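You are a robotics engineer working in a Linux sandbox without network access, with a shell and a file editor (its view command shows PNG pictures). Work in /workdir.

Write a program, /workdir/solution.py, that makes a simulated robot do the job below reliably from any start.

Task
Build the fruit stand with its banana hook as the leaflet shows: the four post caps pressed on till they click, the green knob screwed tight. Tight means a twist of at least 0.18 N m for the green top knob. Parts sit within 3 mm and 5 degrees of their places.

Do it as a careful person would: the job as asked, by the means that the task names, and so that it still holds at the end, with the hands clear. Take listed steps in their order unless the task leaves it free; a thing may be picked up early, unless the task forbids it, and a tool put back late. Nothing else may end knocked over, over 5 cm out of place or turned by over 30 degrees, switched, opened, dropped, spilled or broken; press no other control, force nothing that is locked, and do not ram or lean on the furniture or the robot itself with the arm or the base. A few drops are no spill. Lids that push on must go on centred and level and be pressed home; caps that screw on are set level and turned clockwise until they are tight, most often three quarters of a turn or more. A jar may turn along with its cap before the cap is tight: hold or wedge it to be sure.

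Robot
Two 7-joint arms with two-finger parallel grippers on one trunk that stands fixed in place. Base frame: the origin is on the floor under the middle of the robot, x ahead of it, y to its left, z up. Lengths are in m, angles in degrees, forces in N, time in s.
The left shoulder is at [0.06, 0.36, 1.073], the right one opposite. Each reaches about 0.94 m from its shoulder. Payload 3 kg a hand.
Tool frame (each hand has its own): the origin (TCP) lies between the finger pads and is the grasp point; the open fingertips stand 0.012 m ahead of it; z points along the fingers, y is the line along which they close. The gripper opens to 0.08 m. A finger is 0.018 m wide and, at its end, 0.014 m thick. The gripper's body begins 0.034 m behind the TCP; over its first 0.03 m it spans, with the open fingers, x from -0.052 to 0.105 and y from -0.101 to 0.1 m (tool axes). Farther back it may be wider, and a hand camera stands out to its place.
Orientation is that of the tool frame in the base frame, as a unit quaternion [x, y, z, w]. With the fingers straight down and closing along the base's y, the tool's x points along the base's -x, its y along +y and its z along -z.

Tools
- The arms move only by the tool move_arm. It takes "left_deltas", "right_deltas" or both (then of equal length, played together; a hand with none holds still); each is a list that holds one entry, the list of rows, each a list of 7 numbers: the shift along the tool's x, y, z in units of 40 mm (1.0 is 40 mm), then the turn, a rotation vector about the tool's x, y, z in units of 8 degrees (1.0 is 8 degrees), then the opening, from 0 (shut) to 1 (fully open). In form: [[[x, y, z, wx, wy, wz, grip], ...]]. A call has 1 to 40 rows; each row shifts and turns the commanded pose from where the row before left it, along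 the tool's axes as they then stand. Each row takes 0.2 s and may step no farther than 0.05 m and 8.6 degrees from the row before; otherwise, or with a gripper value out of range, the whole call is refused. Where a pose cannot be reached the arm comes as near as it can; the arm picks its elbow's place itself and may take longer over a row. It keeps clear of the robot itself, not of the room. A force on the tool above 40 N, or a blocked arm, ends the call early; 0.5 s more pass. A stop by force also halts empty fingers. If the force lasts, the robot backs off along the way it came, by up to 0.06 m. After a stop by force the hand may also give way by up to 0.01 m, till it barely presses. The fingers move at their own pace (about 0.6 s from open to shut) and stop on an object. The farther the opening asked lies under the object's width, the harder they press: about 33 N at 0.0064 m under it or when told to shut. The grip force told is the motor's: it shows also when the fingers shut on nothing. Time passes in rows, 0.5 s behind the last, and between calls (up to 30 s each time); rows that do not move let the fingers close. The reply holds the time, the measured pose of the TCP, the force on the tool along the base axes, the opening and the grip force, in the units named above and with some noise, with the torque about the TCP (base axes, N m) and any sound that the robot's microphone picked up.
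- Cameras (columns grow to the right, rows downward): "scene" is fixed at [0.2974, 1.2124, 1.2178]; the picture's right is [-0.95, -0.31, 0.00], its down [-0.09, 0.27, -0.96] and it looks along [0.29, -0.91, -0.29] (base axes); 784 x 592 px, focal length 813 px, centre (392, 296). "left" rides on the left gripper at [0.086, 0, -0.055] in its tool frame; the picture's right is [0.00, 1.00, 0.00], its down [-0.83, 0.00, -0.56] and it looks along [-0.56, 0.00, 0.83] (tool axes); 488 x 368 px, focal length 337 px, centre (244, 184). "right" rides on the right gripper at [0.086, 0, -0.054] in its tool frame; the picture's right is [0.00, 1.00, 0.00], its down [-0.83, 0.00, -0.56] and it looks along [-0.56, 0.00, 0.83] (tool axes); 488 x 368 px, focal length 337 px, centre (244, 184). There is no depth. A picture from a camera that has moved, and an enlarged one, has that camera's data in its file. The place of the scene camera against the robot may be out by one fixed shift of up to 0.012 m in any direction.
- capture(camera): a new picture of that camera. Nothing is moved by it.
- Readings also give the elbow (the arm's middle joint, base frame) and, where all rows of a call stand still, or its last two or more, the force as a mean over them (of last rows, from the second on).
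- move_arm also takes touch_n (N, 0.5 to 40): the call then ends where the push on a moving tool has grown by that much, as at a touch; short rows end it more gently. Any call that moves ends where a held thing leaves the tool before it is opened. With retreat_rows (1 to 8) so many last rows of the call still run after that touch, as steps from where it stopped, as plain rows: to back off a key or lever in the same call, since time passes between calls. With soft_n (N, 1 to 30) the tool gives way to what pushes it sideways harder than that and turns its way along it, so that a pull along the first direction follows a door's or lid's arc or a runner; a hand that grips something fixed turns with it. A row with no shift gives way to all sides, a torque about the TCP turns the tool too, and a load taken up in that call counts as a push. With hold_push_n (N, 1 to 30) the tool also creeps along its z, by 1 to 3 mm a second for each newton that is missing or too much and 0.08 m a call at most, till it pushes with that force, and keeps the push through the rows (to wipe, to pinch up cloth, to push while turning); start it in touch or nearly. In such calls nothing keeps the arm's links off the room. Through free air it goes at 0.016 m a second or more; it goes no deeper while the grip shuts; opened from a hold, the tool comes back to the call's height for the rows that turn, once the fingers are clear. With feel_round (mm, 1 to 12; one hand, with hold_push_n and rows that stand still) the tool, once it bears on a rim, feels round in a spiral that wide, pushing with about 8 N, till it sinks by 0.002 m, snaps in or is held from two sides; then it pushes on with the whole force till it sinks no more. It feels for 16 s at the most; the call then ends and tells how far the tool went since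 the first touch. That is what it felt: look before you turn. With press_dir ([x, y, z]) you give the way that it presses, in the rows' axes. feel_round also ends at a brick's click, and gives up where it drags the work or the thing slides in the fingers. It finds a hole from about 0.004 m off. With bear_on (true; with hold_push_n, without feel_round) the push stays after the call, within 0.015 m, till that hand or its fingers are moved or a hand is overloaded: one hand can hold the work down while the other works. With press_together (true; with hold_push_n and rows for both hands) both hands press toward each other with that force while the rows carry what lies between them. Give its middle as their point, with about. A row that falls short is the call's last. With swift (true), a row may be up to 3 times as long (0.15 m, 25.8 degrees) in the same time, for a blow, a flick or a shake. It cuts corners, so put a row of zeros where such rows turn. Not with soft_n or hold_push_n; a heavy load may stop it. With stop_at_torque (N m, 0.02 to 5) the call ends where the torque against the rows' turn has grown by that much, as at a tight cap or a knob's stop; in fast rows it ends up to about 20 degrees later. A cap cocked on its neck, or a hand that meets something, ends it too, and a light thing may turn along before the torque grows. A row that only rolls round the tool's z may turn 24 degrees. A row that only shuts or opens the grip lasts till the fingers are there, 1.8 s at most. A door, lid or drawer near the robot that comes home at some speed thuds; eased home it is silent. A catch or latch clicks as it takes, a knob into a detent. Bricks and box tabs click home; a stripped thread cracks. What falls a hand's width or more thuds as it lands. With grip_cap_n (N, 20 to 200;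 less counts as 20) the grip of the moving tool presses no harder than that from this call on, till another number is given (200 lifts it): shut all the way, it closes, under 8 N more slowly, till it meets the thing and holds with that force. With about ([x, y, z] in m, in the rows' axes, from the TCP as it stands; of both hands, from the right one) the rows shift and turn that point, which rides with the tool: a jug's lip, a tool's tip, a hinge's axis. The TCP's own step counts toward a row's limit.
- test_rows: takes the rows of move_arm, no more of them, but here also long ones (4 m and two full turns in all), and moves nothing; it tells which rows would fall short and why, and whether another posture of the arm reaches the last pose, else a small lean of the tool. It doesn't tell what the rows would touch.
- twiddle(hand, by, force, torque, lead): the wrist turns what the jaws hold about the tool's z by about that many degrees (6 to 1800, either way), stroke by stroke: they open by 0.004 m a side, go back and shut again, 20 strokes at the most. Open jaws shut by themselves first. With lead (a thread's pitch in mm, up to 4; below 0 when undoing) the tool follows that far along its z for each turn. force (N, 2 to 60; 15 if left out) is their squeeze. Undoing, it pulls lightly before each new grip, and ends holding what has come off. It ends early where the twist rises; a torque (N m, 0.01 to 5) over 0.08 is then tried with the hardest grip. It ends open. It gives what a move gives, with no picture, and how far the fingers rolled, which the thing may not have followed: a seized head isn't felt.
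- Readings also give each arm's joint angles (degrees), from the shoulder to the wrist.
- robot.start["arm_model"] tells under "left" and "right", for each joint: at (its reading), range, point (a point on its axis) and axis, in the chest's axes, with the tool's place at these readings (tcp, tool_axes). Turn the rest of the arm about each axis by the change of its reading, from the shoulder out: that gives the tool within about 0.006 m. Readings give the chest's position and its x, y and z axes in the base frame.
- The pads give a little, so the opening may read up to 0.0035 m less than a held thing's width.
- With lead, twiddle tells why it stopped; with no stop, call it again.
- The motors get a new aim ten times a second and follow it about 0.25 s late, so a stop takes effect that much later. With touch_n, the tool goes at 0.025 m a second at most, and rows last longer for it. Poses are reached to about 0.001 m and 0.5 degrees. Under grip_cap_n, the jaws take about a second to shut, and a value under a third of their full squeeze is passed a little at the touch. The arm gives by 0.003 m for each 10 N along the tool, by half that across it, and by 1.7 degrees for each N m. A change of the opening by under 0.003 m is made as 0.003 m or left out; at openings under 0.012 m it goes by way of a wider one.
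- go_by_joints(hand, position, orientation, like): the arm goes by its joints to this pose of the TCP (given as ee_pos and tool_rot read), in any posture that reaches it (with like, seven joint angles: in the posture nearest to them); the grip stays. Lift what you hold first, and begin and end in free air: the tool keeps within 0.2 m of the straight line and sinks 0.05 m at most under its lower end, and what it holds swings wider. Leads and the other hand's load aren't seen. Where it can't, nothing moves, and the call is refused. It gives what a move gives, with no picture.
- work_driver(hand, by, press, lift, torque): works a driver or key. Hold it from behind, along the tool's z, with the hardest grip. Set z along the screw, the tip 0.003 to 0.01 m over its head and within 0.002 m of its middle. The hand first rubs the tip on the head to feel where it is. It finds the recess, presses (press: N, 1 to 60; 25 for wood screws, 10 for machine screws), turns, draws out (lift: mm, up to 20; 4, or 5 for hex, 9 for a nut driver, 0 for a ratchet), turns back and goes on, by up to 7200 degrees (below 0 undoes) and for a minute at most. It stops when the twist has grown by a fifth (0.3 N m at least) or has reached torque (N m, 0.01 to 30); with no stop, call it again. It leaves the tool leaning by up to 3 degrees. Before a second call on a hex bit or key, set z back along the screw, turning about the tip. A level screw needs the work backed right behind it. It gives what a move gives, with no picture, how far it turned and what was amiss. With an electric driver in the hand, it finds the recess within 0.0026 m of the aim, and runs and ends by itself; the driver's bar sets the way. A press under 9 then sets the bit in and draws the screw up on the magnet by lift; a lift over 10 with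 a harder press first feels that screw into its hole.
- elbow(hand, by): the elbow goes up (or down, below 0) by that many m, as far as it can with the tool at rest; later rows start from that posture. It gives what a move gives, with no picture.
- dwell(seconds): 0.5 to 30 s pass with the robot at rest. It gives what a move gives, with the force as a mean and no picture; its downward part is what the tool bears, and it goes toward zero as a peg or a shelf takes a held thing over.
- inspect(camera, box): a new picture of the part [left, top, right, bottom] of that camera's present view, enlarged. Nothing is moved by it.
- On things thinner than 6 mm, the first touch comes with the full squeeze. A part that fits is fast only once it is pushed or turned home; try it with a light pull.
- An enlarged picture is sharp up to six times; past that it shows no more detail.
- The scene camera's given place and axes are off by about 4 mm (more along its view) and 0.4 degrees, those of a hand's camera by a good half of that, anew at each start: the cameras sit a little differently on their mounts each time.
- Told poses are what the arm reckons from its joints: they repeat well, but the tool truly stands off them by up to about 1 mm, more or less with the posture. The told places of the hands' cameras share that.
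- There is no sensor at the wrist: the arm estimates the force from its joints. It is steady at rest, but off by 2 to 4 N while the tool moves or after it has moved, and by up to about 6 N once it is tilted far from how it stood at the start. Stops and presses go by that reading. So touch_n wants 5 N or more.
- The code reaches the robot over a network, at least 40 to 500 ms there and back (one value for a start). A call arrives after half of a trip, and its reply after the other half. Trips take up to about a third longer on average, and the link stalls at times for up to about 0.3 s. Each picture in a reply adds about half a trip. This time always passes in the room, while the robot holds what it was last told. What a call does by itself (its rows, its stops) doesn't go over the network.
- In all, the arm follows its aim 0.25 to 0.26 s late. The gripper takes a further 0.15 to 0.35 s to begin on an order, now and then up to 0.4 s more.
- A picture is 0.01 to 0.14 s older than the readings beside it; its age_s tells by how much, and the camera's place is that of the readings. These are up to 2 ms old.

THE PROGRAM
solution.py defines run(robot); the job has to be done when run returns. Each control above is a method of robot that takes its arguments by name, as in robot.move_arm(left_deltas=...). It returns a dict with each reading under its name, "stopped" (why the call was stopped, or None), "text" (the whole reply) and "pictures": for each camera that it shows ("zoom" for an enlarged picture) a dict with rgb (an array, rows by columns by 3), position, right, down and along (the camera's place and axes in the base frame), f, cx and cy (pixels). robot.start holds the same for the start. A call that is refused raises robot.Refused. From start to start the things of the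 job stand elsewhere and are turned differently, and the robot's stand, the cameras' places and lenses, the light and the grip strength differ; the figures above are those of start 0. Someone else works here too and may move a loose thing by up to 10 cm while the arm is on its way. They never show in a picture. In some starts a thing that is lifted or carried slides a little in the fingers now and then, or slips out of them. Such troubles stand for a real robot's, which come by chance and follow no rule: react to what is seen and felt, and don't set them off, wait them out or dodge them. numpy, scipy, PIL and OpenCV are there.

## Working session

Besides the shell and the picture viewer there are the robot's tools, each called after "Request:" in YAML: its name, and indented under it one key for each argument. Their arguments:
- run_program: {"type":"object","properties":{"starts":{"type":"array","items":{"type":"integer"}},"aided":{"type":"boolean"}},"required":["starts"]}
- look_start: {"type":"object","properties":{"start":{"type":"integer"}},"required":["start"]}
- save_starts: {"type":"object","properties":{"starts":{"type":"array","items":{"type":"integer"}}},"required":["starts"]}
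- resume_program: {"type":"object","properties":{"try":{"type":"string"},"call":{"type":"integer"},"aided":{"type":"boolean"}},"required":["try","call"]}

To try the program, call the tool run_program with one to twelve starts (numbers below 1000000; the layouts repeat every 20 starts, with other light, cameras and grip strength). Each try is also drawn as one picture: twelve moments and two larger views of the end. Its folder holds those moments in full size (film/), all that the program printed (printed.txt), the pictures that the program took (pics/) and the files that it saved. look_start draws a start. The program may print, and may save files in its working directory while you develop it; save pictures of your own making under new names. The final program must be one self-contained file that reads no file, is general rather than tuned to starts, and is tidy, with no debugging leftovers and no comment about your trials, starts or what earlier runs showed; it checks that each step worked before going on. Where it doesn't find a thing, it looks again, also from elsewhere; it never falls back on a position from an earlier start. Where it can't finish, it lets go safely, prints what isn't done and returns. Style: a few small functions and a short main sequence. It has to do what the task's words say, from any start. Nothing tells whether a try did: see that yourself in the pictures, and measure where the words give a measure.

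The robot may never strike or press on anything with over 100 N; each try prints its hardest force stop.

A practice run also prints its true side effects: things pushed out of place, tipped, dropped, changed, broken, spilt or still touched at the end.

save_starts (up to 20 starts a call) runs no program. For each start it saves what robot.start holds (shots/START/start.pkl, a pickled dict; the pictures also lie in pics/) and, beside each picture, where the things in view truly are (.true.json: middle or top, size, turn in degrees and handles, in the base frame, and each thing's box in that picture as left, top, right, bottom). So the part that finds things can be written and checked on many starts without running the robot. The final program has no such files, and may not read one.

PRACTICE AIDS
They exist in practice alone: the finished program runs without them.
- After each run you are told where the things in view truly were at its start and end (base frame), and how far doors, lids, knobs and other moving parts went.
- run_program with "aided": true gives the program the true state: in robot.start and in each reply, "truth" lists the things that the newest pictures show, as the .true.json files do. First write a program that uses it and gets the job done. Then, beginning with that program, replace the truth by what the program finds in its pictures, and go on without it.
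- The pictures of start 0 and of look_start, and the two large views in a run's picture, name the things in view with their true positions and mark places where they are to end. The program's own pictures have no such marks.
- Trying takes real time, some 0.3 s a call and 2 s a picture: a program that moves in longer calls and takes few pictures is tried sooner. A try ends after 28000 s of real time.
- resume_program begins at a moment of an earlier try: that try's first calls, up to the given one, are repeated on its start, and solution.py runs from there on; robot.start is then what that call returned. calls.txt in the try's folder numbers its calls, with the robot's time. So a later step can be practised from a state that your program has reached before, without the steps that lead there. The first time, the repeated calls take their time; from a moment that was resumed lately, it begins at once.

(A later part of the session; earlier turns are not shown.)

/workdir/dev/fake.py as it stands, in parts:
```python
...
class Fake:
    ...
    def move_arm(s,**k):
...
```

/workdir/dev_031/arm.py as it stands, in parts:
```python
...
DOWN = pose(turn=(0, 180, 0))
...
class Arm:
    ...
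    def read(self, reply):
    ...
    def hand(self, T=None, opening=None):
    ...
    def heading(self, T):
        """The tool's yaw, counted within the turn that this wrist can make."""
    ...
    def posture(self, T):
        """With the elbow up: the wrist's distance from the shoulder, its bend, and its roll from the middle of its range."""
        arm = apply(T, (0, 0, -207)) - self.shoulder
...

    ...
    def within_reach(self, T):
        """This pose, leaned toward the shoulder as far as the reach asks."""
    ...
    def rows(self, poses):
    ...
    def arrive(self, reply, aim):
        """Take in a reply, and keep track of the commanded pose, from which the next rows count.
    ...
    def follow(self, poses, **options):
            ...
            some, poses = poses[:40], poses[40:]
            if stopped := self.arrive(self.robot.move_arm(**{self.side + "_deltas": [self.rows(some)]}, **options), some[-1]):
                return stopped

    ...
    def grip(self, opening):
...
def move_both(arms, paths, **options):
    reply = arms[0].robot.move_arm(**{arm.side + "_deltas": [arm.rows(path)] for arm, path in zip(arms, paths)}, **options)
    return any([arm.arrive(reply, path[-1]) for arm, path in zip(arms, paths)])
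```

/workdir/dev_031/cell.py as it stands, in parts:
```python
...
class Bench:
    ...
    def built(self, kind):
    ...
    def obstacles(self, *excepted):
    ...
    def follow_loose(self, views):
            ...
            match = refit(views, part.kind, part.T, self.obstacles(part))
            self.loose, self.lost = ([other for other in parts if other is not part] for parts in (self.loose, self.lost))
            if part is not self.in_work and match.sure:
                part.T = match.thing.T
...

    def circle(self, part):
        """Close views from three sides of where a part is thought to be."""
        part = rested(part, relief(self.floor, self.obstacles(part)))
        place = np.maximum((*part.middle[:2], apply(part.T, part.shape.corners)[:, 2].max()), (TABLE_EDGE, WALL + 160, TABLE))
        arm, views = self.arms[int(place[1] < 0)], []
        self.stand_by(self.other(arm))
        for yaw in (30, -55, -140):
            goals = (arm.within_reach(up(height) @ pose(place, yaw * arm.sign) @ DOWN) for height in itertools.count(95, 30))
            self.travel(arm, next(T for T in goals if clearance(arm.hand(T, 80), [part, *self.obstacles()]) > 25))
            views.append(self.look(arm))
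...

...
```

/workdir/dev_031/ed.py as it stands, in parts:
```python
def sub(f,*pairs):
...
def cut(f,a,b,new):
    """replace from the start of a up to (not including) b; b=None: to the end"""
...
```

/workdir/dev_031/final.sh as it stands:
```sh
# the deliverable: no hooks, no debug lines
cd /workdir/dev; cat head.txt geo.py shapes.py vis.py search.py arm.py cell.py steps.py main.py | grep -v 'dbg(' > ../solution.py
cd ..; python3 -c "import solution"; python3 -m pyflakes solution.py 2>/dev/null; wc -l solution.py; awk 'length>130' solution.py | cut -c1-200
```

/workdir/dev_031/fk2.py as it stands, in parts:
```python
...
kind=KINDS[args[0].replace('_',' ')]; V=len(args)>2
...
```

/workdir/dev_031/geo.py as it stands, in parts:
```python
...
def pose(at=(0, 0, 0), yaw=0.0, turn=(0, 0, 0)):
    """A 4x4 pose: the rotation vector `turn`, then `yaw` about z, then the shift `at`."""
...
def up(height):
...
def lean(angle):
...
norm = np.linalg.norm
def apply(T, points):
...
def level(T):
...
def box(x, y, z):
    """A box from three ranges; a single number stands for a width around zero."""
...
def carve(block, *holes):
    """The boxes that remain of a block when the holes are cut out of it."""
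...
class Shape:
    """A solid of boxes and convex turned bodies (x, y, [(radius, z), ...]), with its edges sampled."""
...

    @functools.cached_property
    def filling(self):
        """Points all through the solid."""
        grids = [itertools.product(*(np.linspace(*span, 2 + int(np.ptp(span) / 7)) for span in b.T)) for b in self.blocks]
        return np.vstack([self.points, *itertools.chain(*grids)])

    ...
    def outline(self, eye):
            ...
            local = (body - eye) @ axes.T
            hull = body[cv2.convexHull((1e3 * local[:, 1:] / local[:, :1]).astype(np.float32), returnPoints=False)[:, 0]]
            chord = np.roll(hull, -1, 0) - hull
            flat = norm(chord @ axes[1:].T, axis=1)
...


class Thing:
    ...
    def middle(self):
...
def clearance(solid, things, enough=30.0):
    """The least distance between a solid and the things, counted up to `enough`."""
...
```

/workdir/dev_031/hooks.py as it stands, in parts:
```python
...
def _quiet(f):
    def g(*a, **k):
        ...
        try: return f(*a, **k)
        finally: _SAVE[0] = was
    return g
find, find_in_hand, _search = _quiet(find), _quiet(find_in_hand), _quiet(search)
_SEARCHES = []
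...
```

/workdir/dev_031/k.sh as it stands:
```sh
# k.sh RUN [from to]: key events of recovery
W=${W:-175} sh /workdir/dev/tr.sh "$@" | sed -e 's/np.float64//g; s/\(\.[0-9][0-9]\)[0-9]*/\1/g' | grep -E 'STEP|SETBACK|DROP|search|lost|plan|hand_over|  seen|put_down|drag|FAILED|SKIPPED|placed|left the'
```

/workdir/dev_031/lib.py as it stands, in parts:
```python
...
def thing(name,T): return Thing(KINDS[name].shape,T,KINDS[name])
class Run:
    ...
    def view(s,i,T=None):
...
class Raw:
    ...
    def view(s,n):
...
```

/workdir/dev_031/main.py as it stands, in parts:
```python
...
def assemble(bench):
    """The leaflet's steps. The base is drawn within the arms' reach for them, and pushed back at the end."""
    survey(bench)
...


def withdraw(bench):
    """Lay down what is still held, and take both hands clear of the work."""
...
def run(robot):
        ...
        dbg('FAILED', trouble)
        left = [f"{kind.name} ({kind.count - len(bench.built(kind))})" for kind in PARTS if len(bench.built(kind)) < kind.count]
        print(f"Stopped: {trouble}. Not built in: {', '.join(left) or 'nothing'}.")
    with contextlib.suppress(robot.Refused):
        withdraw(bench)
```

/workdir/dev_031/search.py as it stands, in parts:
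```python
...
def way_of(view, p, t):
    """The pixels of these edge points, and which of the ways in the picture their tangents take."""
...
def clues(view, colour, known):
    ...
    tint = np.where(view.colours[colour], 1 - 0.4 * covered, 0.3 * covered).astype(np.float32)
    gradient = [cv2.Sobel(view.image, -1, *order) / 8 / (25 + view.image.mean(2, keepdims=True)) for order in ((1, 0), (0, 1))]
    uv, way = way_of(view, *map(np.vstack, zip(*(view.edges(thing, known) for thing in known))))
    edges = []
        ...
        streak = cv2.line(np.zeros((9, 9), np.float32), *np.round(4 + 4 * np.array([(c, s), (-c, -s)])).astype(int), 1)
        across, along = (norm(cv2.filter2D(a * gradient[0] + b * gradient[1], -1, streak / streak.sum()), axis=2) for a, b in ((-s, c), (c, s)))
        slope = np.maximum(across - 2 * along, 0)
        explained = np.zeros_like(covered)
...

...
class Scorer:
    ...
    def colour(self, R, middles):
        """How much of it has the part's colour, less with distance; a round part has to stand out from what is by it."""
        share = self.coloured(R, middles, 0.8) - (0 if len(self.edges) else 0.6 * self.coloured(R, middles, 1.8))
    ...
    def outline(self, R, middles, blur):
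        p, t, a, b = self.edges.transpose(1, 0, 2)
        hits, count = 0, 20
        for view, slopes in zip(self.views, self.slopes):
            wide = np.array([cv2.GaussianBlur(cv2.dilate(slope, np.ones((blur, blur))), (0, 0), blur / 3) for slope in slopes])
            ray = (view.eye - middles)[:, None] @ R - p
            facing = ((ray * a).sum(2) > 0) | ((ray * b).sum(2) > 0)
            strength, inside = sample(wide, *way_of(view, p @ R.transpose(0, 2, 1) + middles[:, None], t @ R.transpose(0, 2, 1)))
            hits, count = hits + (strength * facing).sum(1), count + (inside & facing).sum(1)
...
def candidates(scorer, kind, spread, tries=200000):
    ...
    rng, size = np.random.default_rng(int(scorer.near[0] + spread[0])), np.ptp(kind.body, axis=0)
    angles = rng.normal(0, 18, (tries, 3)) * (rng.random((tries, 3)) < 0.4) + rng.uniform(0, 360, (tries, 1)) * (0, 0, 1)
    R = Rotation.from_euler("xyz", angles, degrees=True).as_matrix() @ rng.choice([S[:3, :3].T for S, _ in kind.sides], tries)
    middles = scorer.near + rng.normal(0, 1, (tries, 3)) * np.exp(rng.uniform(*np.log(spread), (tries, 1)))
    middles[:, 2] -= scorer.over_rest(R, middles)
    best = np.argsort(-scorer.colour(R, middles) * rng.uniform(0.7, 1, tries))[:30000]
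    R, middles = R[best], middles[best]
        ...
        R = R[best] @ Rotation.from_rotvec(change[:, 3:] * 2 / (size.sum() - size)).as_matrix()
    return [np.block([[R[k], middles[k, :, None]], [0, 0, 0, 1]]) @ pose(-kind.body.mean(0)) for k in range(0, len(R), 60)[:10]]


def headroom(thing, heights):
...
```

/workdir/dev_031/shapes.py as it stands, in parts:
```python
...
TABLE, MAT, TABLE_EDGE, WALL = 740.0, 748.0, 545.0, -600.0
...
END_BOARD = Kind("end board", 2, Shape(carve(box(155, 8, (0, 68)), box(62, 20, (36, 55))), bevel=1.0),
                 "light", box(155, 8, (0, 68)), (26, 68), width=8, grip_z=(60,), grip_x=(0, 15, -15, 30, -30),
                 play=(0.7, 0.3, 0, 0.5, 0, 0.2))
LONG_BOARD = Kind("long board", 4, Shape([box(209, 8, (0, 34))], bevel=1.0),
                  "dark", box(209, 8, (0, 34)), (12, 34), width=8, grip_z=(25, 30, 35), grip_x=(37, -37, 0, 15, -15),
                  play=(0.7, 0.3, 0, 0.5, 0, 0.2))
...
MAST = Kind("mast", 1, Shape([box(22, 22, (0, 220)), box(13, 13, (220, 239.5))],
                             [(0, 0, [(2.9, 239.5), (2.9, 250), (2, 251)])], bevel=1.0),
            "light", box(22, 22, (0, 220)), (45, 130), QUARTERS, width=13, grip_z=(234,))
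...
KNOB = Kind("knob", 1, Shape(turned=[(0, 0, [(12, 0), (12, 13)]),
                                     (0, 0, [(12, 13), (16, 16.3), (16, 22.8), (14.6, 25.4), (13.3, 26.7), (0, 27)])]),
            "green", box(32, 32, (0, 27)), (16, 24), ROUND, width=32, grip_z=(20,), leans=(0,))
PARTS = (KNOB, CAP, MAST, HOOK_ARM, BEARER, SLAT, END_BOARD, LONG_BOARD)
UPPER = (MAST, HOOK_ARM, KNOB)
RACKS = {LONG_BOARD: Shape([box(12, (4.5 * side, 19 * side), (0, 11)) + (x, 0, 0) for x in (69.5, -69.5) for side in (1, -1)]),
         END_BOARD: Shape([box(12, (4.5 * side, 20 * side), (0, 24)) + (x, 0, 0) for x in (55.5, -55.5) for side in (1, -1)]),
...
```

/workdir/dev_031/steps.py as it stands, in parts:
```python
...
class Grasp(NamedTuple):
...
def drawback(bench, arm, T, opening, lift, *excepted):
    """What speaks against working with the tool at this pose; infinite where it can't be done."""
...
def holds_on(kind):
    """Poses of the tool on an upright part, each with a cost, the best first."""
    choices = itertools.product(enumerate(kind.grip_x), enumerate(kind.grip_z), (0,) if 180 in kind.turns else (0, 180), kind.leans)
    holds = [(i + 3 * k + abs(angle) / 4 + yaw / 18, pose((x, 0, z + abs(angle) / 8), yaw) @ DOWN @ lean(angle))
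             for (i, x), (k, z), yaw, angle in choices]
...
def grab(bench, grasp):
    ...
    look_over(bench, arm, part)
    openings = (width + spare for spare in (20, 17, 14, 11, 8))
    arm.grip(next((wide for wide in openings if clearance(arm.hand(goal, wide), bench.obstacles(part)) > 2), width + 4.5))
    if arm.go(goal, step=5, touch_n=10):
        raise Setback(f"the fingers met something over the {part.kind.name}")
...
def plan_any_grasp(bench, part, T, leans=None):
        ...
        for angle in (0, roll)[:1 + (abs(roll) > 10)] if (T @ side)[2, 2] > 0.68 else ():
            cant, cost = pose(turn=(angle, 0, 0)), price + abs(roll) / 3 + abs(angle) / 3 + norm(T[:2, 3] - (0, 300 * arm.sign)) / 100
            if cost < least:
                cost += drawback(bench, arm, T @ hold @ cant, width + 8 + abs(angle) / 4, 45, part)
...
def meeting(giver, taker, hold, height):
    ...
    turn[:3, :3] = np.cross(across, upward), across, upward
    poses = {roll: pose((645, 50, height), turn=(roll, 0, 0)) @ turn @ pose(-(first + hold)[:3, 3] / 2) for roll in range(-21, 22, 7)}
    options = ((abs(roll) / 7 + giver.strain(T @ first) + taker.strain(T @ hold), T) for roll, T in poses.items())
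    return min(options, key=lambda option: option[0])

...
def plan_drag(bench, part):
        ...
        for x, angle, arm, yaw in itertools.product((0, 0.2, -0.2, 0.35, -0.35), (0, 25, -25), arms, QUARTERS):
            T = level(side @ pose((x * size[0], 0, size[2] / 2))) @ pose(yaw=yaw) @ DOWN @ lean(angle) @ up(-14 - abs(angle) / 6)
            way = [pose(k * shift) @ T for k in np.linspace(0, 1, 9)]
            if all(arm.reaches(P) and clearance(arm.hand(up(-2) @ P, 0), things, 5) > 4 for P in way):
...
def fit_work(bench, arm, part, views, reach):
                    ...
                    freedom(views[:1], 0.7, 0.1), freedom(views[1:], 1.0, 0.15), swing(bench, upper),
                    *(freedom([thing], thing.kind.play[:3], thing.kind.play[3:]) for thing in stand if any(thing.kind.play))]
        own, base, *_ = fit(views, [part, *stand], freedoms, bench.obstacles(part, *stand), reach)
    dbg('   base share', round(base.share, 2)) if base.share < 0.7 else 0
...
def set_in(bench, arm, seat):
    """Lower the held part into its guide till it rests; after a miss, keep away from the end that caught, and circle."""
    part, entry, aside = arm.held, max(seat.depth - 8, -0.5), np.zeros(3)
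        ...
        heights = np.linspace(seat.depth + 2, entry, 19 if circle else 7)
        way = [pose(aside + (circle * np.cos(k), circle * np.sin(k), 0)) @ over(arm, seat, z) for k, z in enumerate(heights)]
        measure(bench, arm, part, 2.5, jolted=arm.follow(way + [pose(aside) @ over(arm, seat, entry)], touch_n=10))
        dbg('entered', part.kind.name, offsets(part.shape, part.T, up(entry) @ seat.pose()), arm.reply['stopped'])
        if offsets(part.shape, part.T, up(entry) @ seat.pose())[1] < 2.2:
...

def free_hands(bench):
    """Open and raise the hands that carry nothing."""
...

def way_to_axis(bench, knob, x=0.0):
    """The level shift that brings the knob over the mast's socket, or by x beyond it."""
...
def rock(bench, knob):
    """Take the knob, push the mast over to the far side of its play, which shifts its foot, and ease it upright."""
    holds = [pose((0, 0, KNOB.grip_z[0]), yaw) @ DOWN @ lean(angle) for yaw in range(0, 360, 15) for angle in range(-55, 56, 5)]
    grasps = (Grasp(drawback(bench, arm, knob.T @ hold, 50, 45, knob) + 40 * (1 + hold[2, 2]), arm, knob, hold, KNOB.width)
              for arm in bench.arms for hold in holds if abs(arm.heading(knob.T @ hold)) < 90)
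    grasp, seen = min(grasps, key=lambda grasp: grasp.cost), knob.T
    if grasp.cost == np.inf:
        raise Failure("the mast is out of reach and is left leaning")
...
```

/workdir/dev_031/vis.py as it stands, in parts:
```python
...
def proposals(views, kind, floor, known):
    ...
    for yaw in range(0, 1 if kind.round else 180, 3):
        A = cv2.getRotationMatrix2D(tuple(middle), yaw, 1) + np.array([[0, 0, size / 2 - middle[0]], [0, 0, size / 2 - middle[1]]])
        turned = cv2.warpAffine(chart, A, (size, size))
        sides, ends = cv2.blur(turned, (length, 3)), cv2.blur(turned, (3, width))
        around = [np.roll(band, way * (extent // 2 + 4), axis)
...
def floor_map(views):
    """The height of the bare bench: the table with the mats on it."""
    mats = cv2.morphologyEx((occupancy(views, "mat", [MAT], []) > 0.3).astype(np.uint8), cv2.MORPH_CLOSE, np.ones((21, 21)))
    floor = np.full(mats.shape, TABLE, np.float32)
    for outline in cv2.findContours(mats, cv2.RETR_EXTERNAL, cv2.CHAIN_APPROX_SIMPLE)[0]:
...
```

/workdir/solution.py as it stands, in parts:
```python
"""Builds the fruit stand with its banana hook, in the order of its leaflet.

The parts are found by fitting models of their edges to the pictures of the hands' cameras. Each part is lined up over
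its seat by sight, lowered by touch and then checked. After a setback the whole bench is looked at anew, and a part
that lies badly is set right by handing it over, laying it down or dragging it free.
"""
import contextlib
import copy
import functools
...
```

```bash
cd /workdir/dev; while pgrep -f "fake.py 1 1 4" >/dev/null; do sleep 3; done; tail -3 /tmp/before_fake.txt
S1=$(sh k.sh 031_start141 | grep -m1 "search close" | awk '{print $2}'); S2=$(sh k.sh 031_start146 | grep -m1 "search close" | awk '{print $2}'); echo $S1 $S2
(OMP_NUM_THREADS=1 R=1 python3 sv.py 031_start141:$S1 031_start146:$S2 > /tmp/before_sv.txt 2>&1 &); OMP_NUM_THREADS=1 timeout 400 python3 fk2.py slat "range(4)" v > /tmp/before_fk2.txt 2>&1; while pgrep -f "sv.py" >/dev/null; do sleep 3; done; tail -5 /tmp/before_fk2.txt | cut -c1-160; cat /tmp/before_sv.txt
```

```text
plan knob right [ 615. -365.  748.] hold [ 0.  0. 20.] [ 0.  0. -1.] cant 0.0 head 60.0 cost 7.6
plan knob left [ 891.63    9.11 1000.  ] hold [ 0.  0. 20.] [ 0.56 -0.32 -0.77] cant 0.0 head -36.0 cost 10.2
19 calls 391 rows 2429 cpu 15
216 588
    plan slat left [692.18 198.74 757.  ] hold [48. -5.  7.] [-0.  1. -0.] cant 0.0 head -13.0 cost 27.6
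    hand_over slat left hold [-36.   0.   9.] [ 0.  0. -1.] from [48. -5.  7.] 15.5 strain 10.8 [687.    47.41 899.25] [479.  11.   0.] [ 602.   25. -149.]
      low slat [644. 202. 807.] 2 9 [649. 184. 822.] 901.0
      low slat [687.  47. 899.] 8 17 [682.  11. 899.] 899.0
3 ok [691. 192. 757.] [-0.2 -1.   0. ] plan hand 1 s
031_start141:216 slat near [603. 342. 755.] -> [603.5 341.6 755. ] [-0.04 -1.   -0.  ] [-0. -0.  1.] 0.73 12 s
031_start146:588 knob near [ 629. -371.  761.] -> [ 628.7 -370.9  761.5] [ 0.92 -0.39  0.  ] [-0.  0.  1.] 0.92 16 s
```

```bash
cd /workdir/dev; python3 - <<'EOF'
from ed import *
sub('geo.py',
('''        grids = [itertools.product(*(np.linspace(*span, 2 + int(np.ptp(span) / 7)) for span in b.T)) for b in self.blocks]
''','''        grids = [itertools.product(*(np.linspace(*span, 2 + int(np.ptp(span) / 7)) for span in block.T))
                 for block in self.blocks]
'''),
('''            hull = body[cv2.convexHull((1e3 * local[:, 1:] / local[:, :1]).astype(np.float32), returnPoints=False)[:, 0]]
''','''            picture = (1e3 * local[:, 1:] / local[:, :1]).astype(np.float32)
            hull = body[cv2.convexHull(picture, returnPoints=False)[:, 0]]
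'''))
cut('shapes.py','RACKS = {',None,'''RACKS = {LONG_BOARD: rails(69.5, 19, 11), END_BOARD: rails(55.5, 20, 24),
         MAST: Shape(carve(box(39, 39, (0, 35)), box(23, 23, (0, 99))))}
''')
sub('shapes.py',
('''@functools.cache
def hand_shape''','''def rails(x, width, height):
    """The two pairs of blocks between which a board stands on its edge."""
    return Shape([box(12, (4.5 * side, width * side), (0, height)) + (at, 0, 0) for at in (x, -x) for side in (1, -1)])


@functools.cache
def hand_shape'''))
sub('vis.py',
('''        A = cv2.getRotationMatrix2D(tuple(middle), yaw, 1) + np.array([[0, 0, size / 2 - middle[0]], [0, 0, size / 2 - middle[1]]])
''','''        A = cv2.getRotationMatrix2D(tuple(middle), yaw, 1)
        A[:, 2] += size / 2 - middle
'''),
('''    mats = cv2.morphologyEx((occupancy(views, "mat", [MAT], []) > 0.3).astype(np.uint8), cv2.MORPH_CLOSE, np.ones((21, 21)))
''','''    mats = cv2.morphologyEx(np.uint8(occupancy(views, "mat", [MAT], []) > 0.3), cv2.MORPH_CLOSE, np.ones((21, 21)))
'''))
sub('search.py',
('''    gradient = [cv2.Sobel(view.image, -1, *order) / 8 / (25 + view.image.mean(2, keepdims=True)) for order in ((1, 0), (0, 1))]
''','''    light = 25 + view.image.mean(2, keepdims=True)
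    dx, dy = (cv2.Sobel(view.image, -1, *order) / 8 / light for order in ((1, 0), (0, 1)))
'''),
('''        across, along = (norm(cv2.filter2D(a * gradient[0] + b * gradient[1], -1, streak / streak.sum()), axis=2) for a, b in ((-s, c), (c, s)))
''','''        across, along = (norm(cv2.filter2D(change, -1, streak / streak.sum()), axis=2)
                         for change in (-s * dx + c * dy, c * dx + s * dy))
'''),
('''"""How much of it has the part's colour, less with distance; a round part has to stand out from what is by it."""''',
 '''"""How much of it has the part's colour, less with distance; a round part has to stand out as well."""'''),
('''        hits, count = 0, 20
''','''        points, tangents = p @ R.transpose(0, 2, 1) + middles[:, None], t @ R.transpose(0, 2, 1)
        hits, count, kernel = 0, 20, np.ones((blur, blur))
'''),
('cv2.dilate(slope, np.ones((blur, blur)))','cv2.dilate(slope, kernel)'),
('way_of(view, p @ R.transpose(0, 2, 1) + middles[:, None], t @ R.transpose(0, 2, 1))','way_of(view, points, tangents)'),
('''    angles = rng.normal(0, 18, (tries, 3)) * (rng.random((tries, 3)) < 0.4) + rng.uniform(0, 360, (tries, 1)) * (0, 0, 1)
    R = Rotation.from_euler("xyz", angles, degrees=True).as_matrix() @ rng.choice([S[:3, :3].T for S, _ in kind.sides], tries)
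''','''    angles = rng.normal(0, 18, (tries, 3)) * (rng.random((tries, 3)) < 0.4)
    angles[:, 2] += rng.uniform(0, 360, tries)
    sides = rng.choice([S[:3, :3].T for S, _ in kind.sides], tries)
    R = Rotation.from_euler("xyz", angles, degrees=True).as_matrix() @ sides
'''),
('''    return [np.block([[R[k], middles[k, :, None]], [0, 0, 0, 1]]) @ pose(-kind.body.mean(0)) for k in range(0, len(R), 60)[:10]]
''','''    return [np.block([[R[k], middles[k, :, None]], [0, 0, 0, 1]]) @ pose(-kind.body.mean(0))
            for k in range(0, len(R), 60)[:10]]
'''))
sub('arm.py',
('''"""With the elbow up: the wrist's distance from the shoulder, its bend, and its roll from the middle of its range."""''',
 '''"""With the elbow up: the wrist's distance from the shoulder, its bend, and its roll from mid range."""'''),
('''            if stopped := self.arrive(self.robot.move_arm(**{self.side + "_deltas": [self.rows(some)]}, **options), some[-1]):
''','''            reply = self.robot.move_arm(**{self.side + "_deltas": [self.rows(some)]}, **options)
            if stopped := self.arrive(reply, some[-1]):
'''),
('''    reply = arms[0].robot.move_arm(**{arm.side + "_deltas": [arm.rows(path)] for arm, path in zip(arms, paths)}, **options)
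''','''    deltas = {arm.side + "_deltas": [arm.rows(path)] for arm, path in zip(arms, paths)}
    reply = arms[0].robot.move_arm(**deltas, **options)
'''))
sub('cell.py',
('''            self.loose, self.lost = ([other for other in parts if other is not part] for parts in (self.loose, self.lost))
''','''            (self.loose if part in self.loose else self.lost).remove(part)
'''),
('''        place = np.maximum((*part.middle[:2], apply(part.T, part.shape.corners)[:, 2].max()), (TABLE_EDGE, WALL + 160, TABLE))
''','''        top = apply(part.T, part.shape.corners)[:, 2].max()
        place = np.maximum((*part.middle[:2], top), (TABLE_EDGE, WALL + 160, TABLE))
'''),
('''            goals = (arm.within_reach(up(height) @ pose(place, yaw * arm.sign) @ DOWN) for height in itertools.count(95, 30))
''','''            goals = (arm.within_reach(up(z) @ pose(place, yaw * arm.sign) @ DOWN) for z in itertools.count(95, 30))
'''))
sub('steps.py',
('''    choices = itertools.product(enumerate(kind.grip_x), enumerate(kind.grip_z), (0,) if 180 in kind.turns else (0, 180), kind.leans)
''','''    yaws = (0,) if 180 in kind.turns else (0, 180)
    choices = itertools.product(enumerate(kind.grip_x), enumerate(kind.grip_z), yaws, kind.leans)
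'''),
('''    openings = (width + spare for spare in (20, 17, 14, 11, 8))
    arm.grip(next((wide for wide in openings if clearance(arm.hand(goal, wide), bench.obstacles(part)) > 2), width + 4.5))
''','''    spares = (s for s in (20, 17, 14, 11, 8) if clearance(arm.hand(goal, width + s), bench.obstacles(part)) > 2)
    arm.grip(width + next(spares, 4.5))
'''),
('''            cant, cost = pose(turn=(angle, 0, 0)), price + abs(roll) / 3 + abs(angle) / 3 + norm(T[:2, 3] - (0, 300 * arm.sign)) / 100
''','''            cant = pose(turn=(angle, 0, 0))
            cost = price + abs(roll) / 3 + abs(angle) / 3 + norm(T[:2, 3] - (0, 300 * arm.sign)) / 100
'''),
('''    poses = {roll: pose((645, 50, height), turn=(roll, 0, 0)) @ turn @ pose(-(first + hold)[:3, 3] / 2) for roll in range(-21, 22, 7)}
''','''    poses = {roll: pose((645, 50, height), turn=(roll, 0, 0)) @ turn @ pose(-(first + hold)[:3, 3] / 2)
             for roll in range(-21, 22, 7)}
'''),
('''            T = level(side @ pose((x * size[0], 0, size[2] / 2))) @ pose(yaw=yaw) @ DOWN @ lean(angle) @ up(-14 - abs(angle) / 6)
''','''            spot = level(side @ pose((x * size[0], 0, size[2] / 2)))
            T = spot @ pose(yaw=yaw) @ DOWN @ lean(angle) @ up(-14 - abs(angle) / 6)
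'''),
('''                    *(freedom([thing], thing.kind.play[:3], thing.kind.play[3:]) for thing in stand if any(thing.kind.play))]
''','''                    *(freedom([t], t.kind.play[:3], t.kind.play[3:]) for t in stand if any(t.kind.play))]
'''),
('''"""Lower the held part into its guide till it rests; after a miss, keep away from the end that caught, and circle."""''',
 '''"""Lower the held part into its guide till it rests; after a miss, keep off the end that caught, and circle."""'''),
('''        way = [pose(aside + (circle * np.cos(k), circle * np.sin(k), 0)) @ over(arm, seat, z) for k, z in enumerate(heights)]
''','''        way = [pose(aside + (circle * np.cos(k), circle * np.sin(k), 0)) @ over(arm, seat, z)
               for k, z in enumerate(heights)]
'''),
('''    holds = [pose((0, 0, KNOB.grip_z[0]), yaw) @ DOWN @ lean(angle) for yaw in range(0, 360, 15) for angle in range(-55, 56, 5)]
    grasps = (Grasp(drawback(bench, arm, knob.T @ hold, 50, 45, knob) + 40 * (1 + hold[2, 2]), arm, knob, hold, KNOB.width)
              for arm in bench.arms for hold in holds if abs(arm.heading(knob.T @ hold)) < 90)
    grasp, seen = min(grasps, key=lambda grasp: grasp.cost), knob.T
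''','''    grasps, seen = [], knob.T
    for arm, yaw, angle in itertools.product(bench.arms, range(0, 360, 15), range(-55, 56, 5)):
        hold = pose((0, 0, KNOB.grip_z[0]), yaw) @ DOWN @ lean(angle)
        if abs(arm.heading(seen @ hold)) < 90:
            cost = drawback(bench, arm, seen @ hold, 50, 45, knob) + 40 * (1 + hold[2, 2])
            grasps.append(Grasp(cost, arm, knob, hold, KNOB.width))
    grasp = min(grasps, key=lambda grasp: grasp.cost)
'''),
('''def free_hands(bench):''','''# ---------------------------------------------------------------- steps that are tried again after a setback

def free_hands(bench):'''),
('''def way_to_axis(''','''# ---------------------------------------------------------------- standing the mast upright

def way_to_axis('''))
sub('main.py',
('''        left = [f"{kind.name} ({kind.count - len(bench.built(kind))})" for kind in PARTS if len(bench.built(kind)) < kind.count]
''','''        left = [f"{kind.name} ({n})" for kind in PARTS if (n := kind.count - len(bench.built(kind)))]
'''),
('''    with contextlib.suppress(robot.Refused):
        withdraw(bench)''','''    finally:
        with contextlib.suppress(robot.Refused):
            withdraw(bench)'''),
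('"""The leaflet\'s steps. The base is drawn within the arms\' reach for them, and pushed back at the end."""',
 '"""The leaflet\'s steps. The base is drawn within the arms\' reach for them, and pushed back afterwards."""'))
open('head.txt','w').write('''"""Builds the fruit stand with its banana hook, in the order of its leaflet.

The parts are found by fitting models of their edges to the pictures of the hands' cameras. Each part is lined up over
its seat by sight, lowered by touch and then checked. After a setback the whole bench is looked at anew, and a part
that lies badly is set right by handing it over, laying it down or dragging it free. At the end the stand is pushed
back to its place, and the mast, which has some play in its socket, is stood upright.
"""
''')
EOF
sed -i 's/\n\n\n\n#/\n\n\n#/' steps.py; sh final.sh; awk 'length>120' ../solution.py; grep -n -B4 -A2 "^# ----" ../solution.py | grep -c "^[0-9]*-$"; python3 - <<'EOF'
import re
s=open('/workdir/solution.py').read()
print(len(re.findall(r'\n\n\n\n',s)), re.findall(r'\n# -+ (.*)',s))
EOF
S1=216; S2=588
(OMP_NUM_THREADS=1 python3 fake.py 1 1 4 19 > /tmp/after_fake.txt 2>&1 &) ; (OMP_NUM_THREADS=1 R=1 python3 sv.py 031_start141:$S1 031_start146:$S2 > /tmp/after_sv.txt 2>&1 &); OMP_NUM_THREADS=1 timeout 400 python3 fk2.py slat "range(4)" v > /tmp/after_fk2.txt 2>&1; while pgrep -f "sv.py|fake.py" >/dev/null; do sleep 3; done
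for k in fake sv fk2; do echo == $k; diff <(sed 's/cpu.*//; s/[0-9]* s$//' /tmp/before_$k.txt) <(sed 's/cpu.*//; s/[0-9]* s$//' /tmp/after_$k.txt) | head; done
```

```text
1769 solution.py
39
0 ['geometry (mm, degrees)', 'the kit', 'seeing', 'looking for a part that lies anyhow', 'the arms', 'the bench', 'taking a part', 'setting a part right that lies badly', 'putting it in', 'steps that are tried again after a setback', 'standing the mast upright', 'moving the stand', 'the job']
== fake
== sv
== fk2
```

```bash
cd /workdir; cp solution.py final_032.py; grep -n -i "dbg\|truth\|open(\|pickle" solution.py
```

```text
(no output)
```

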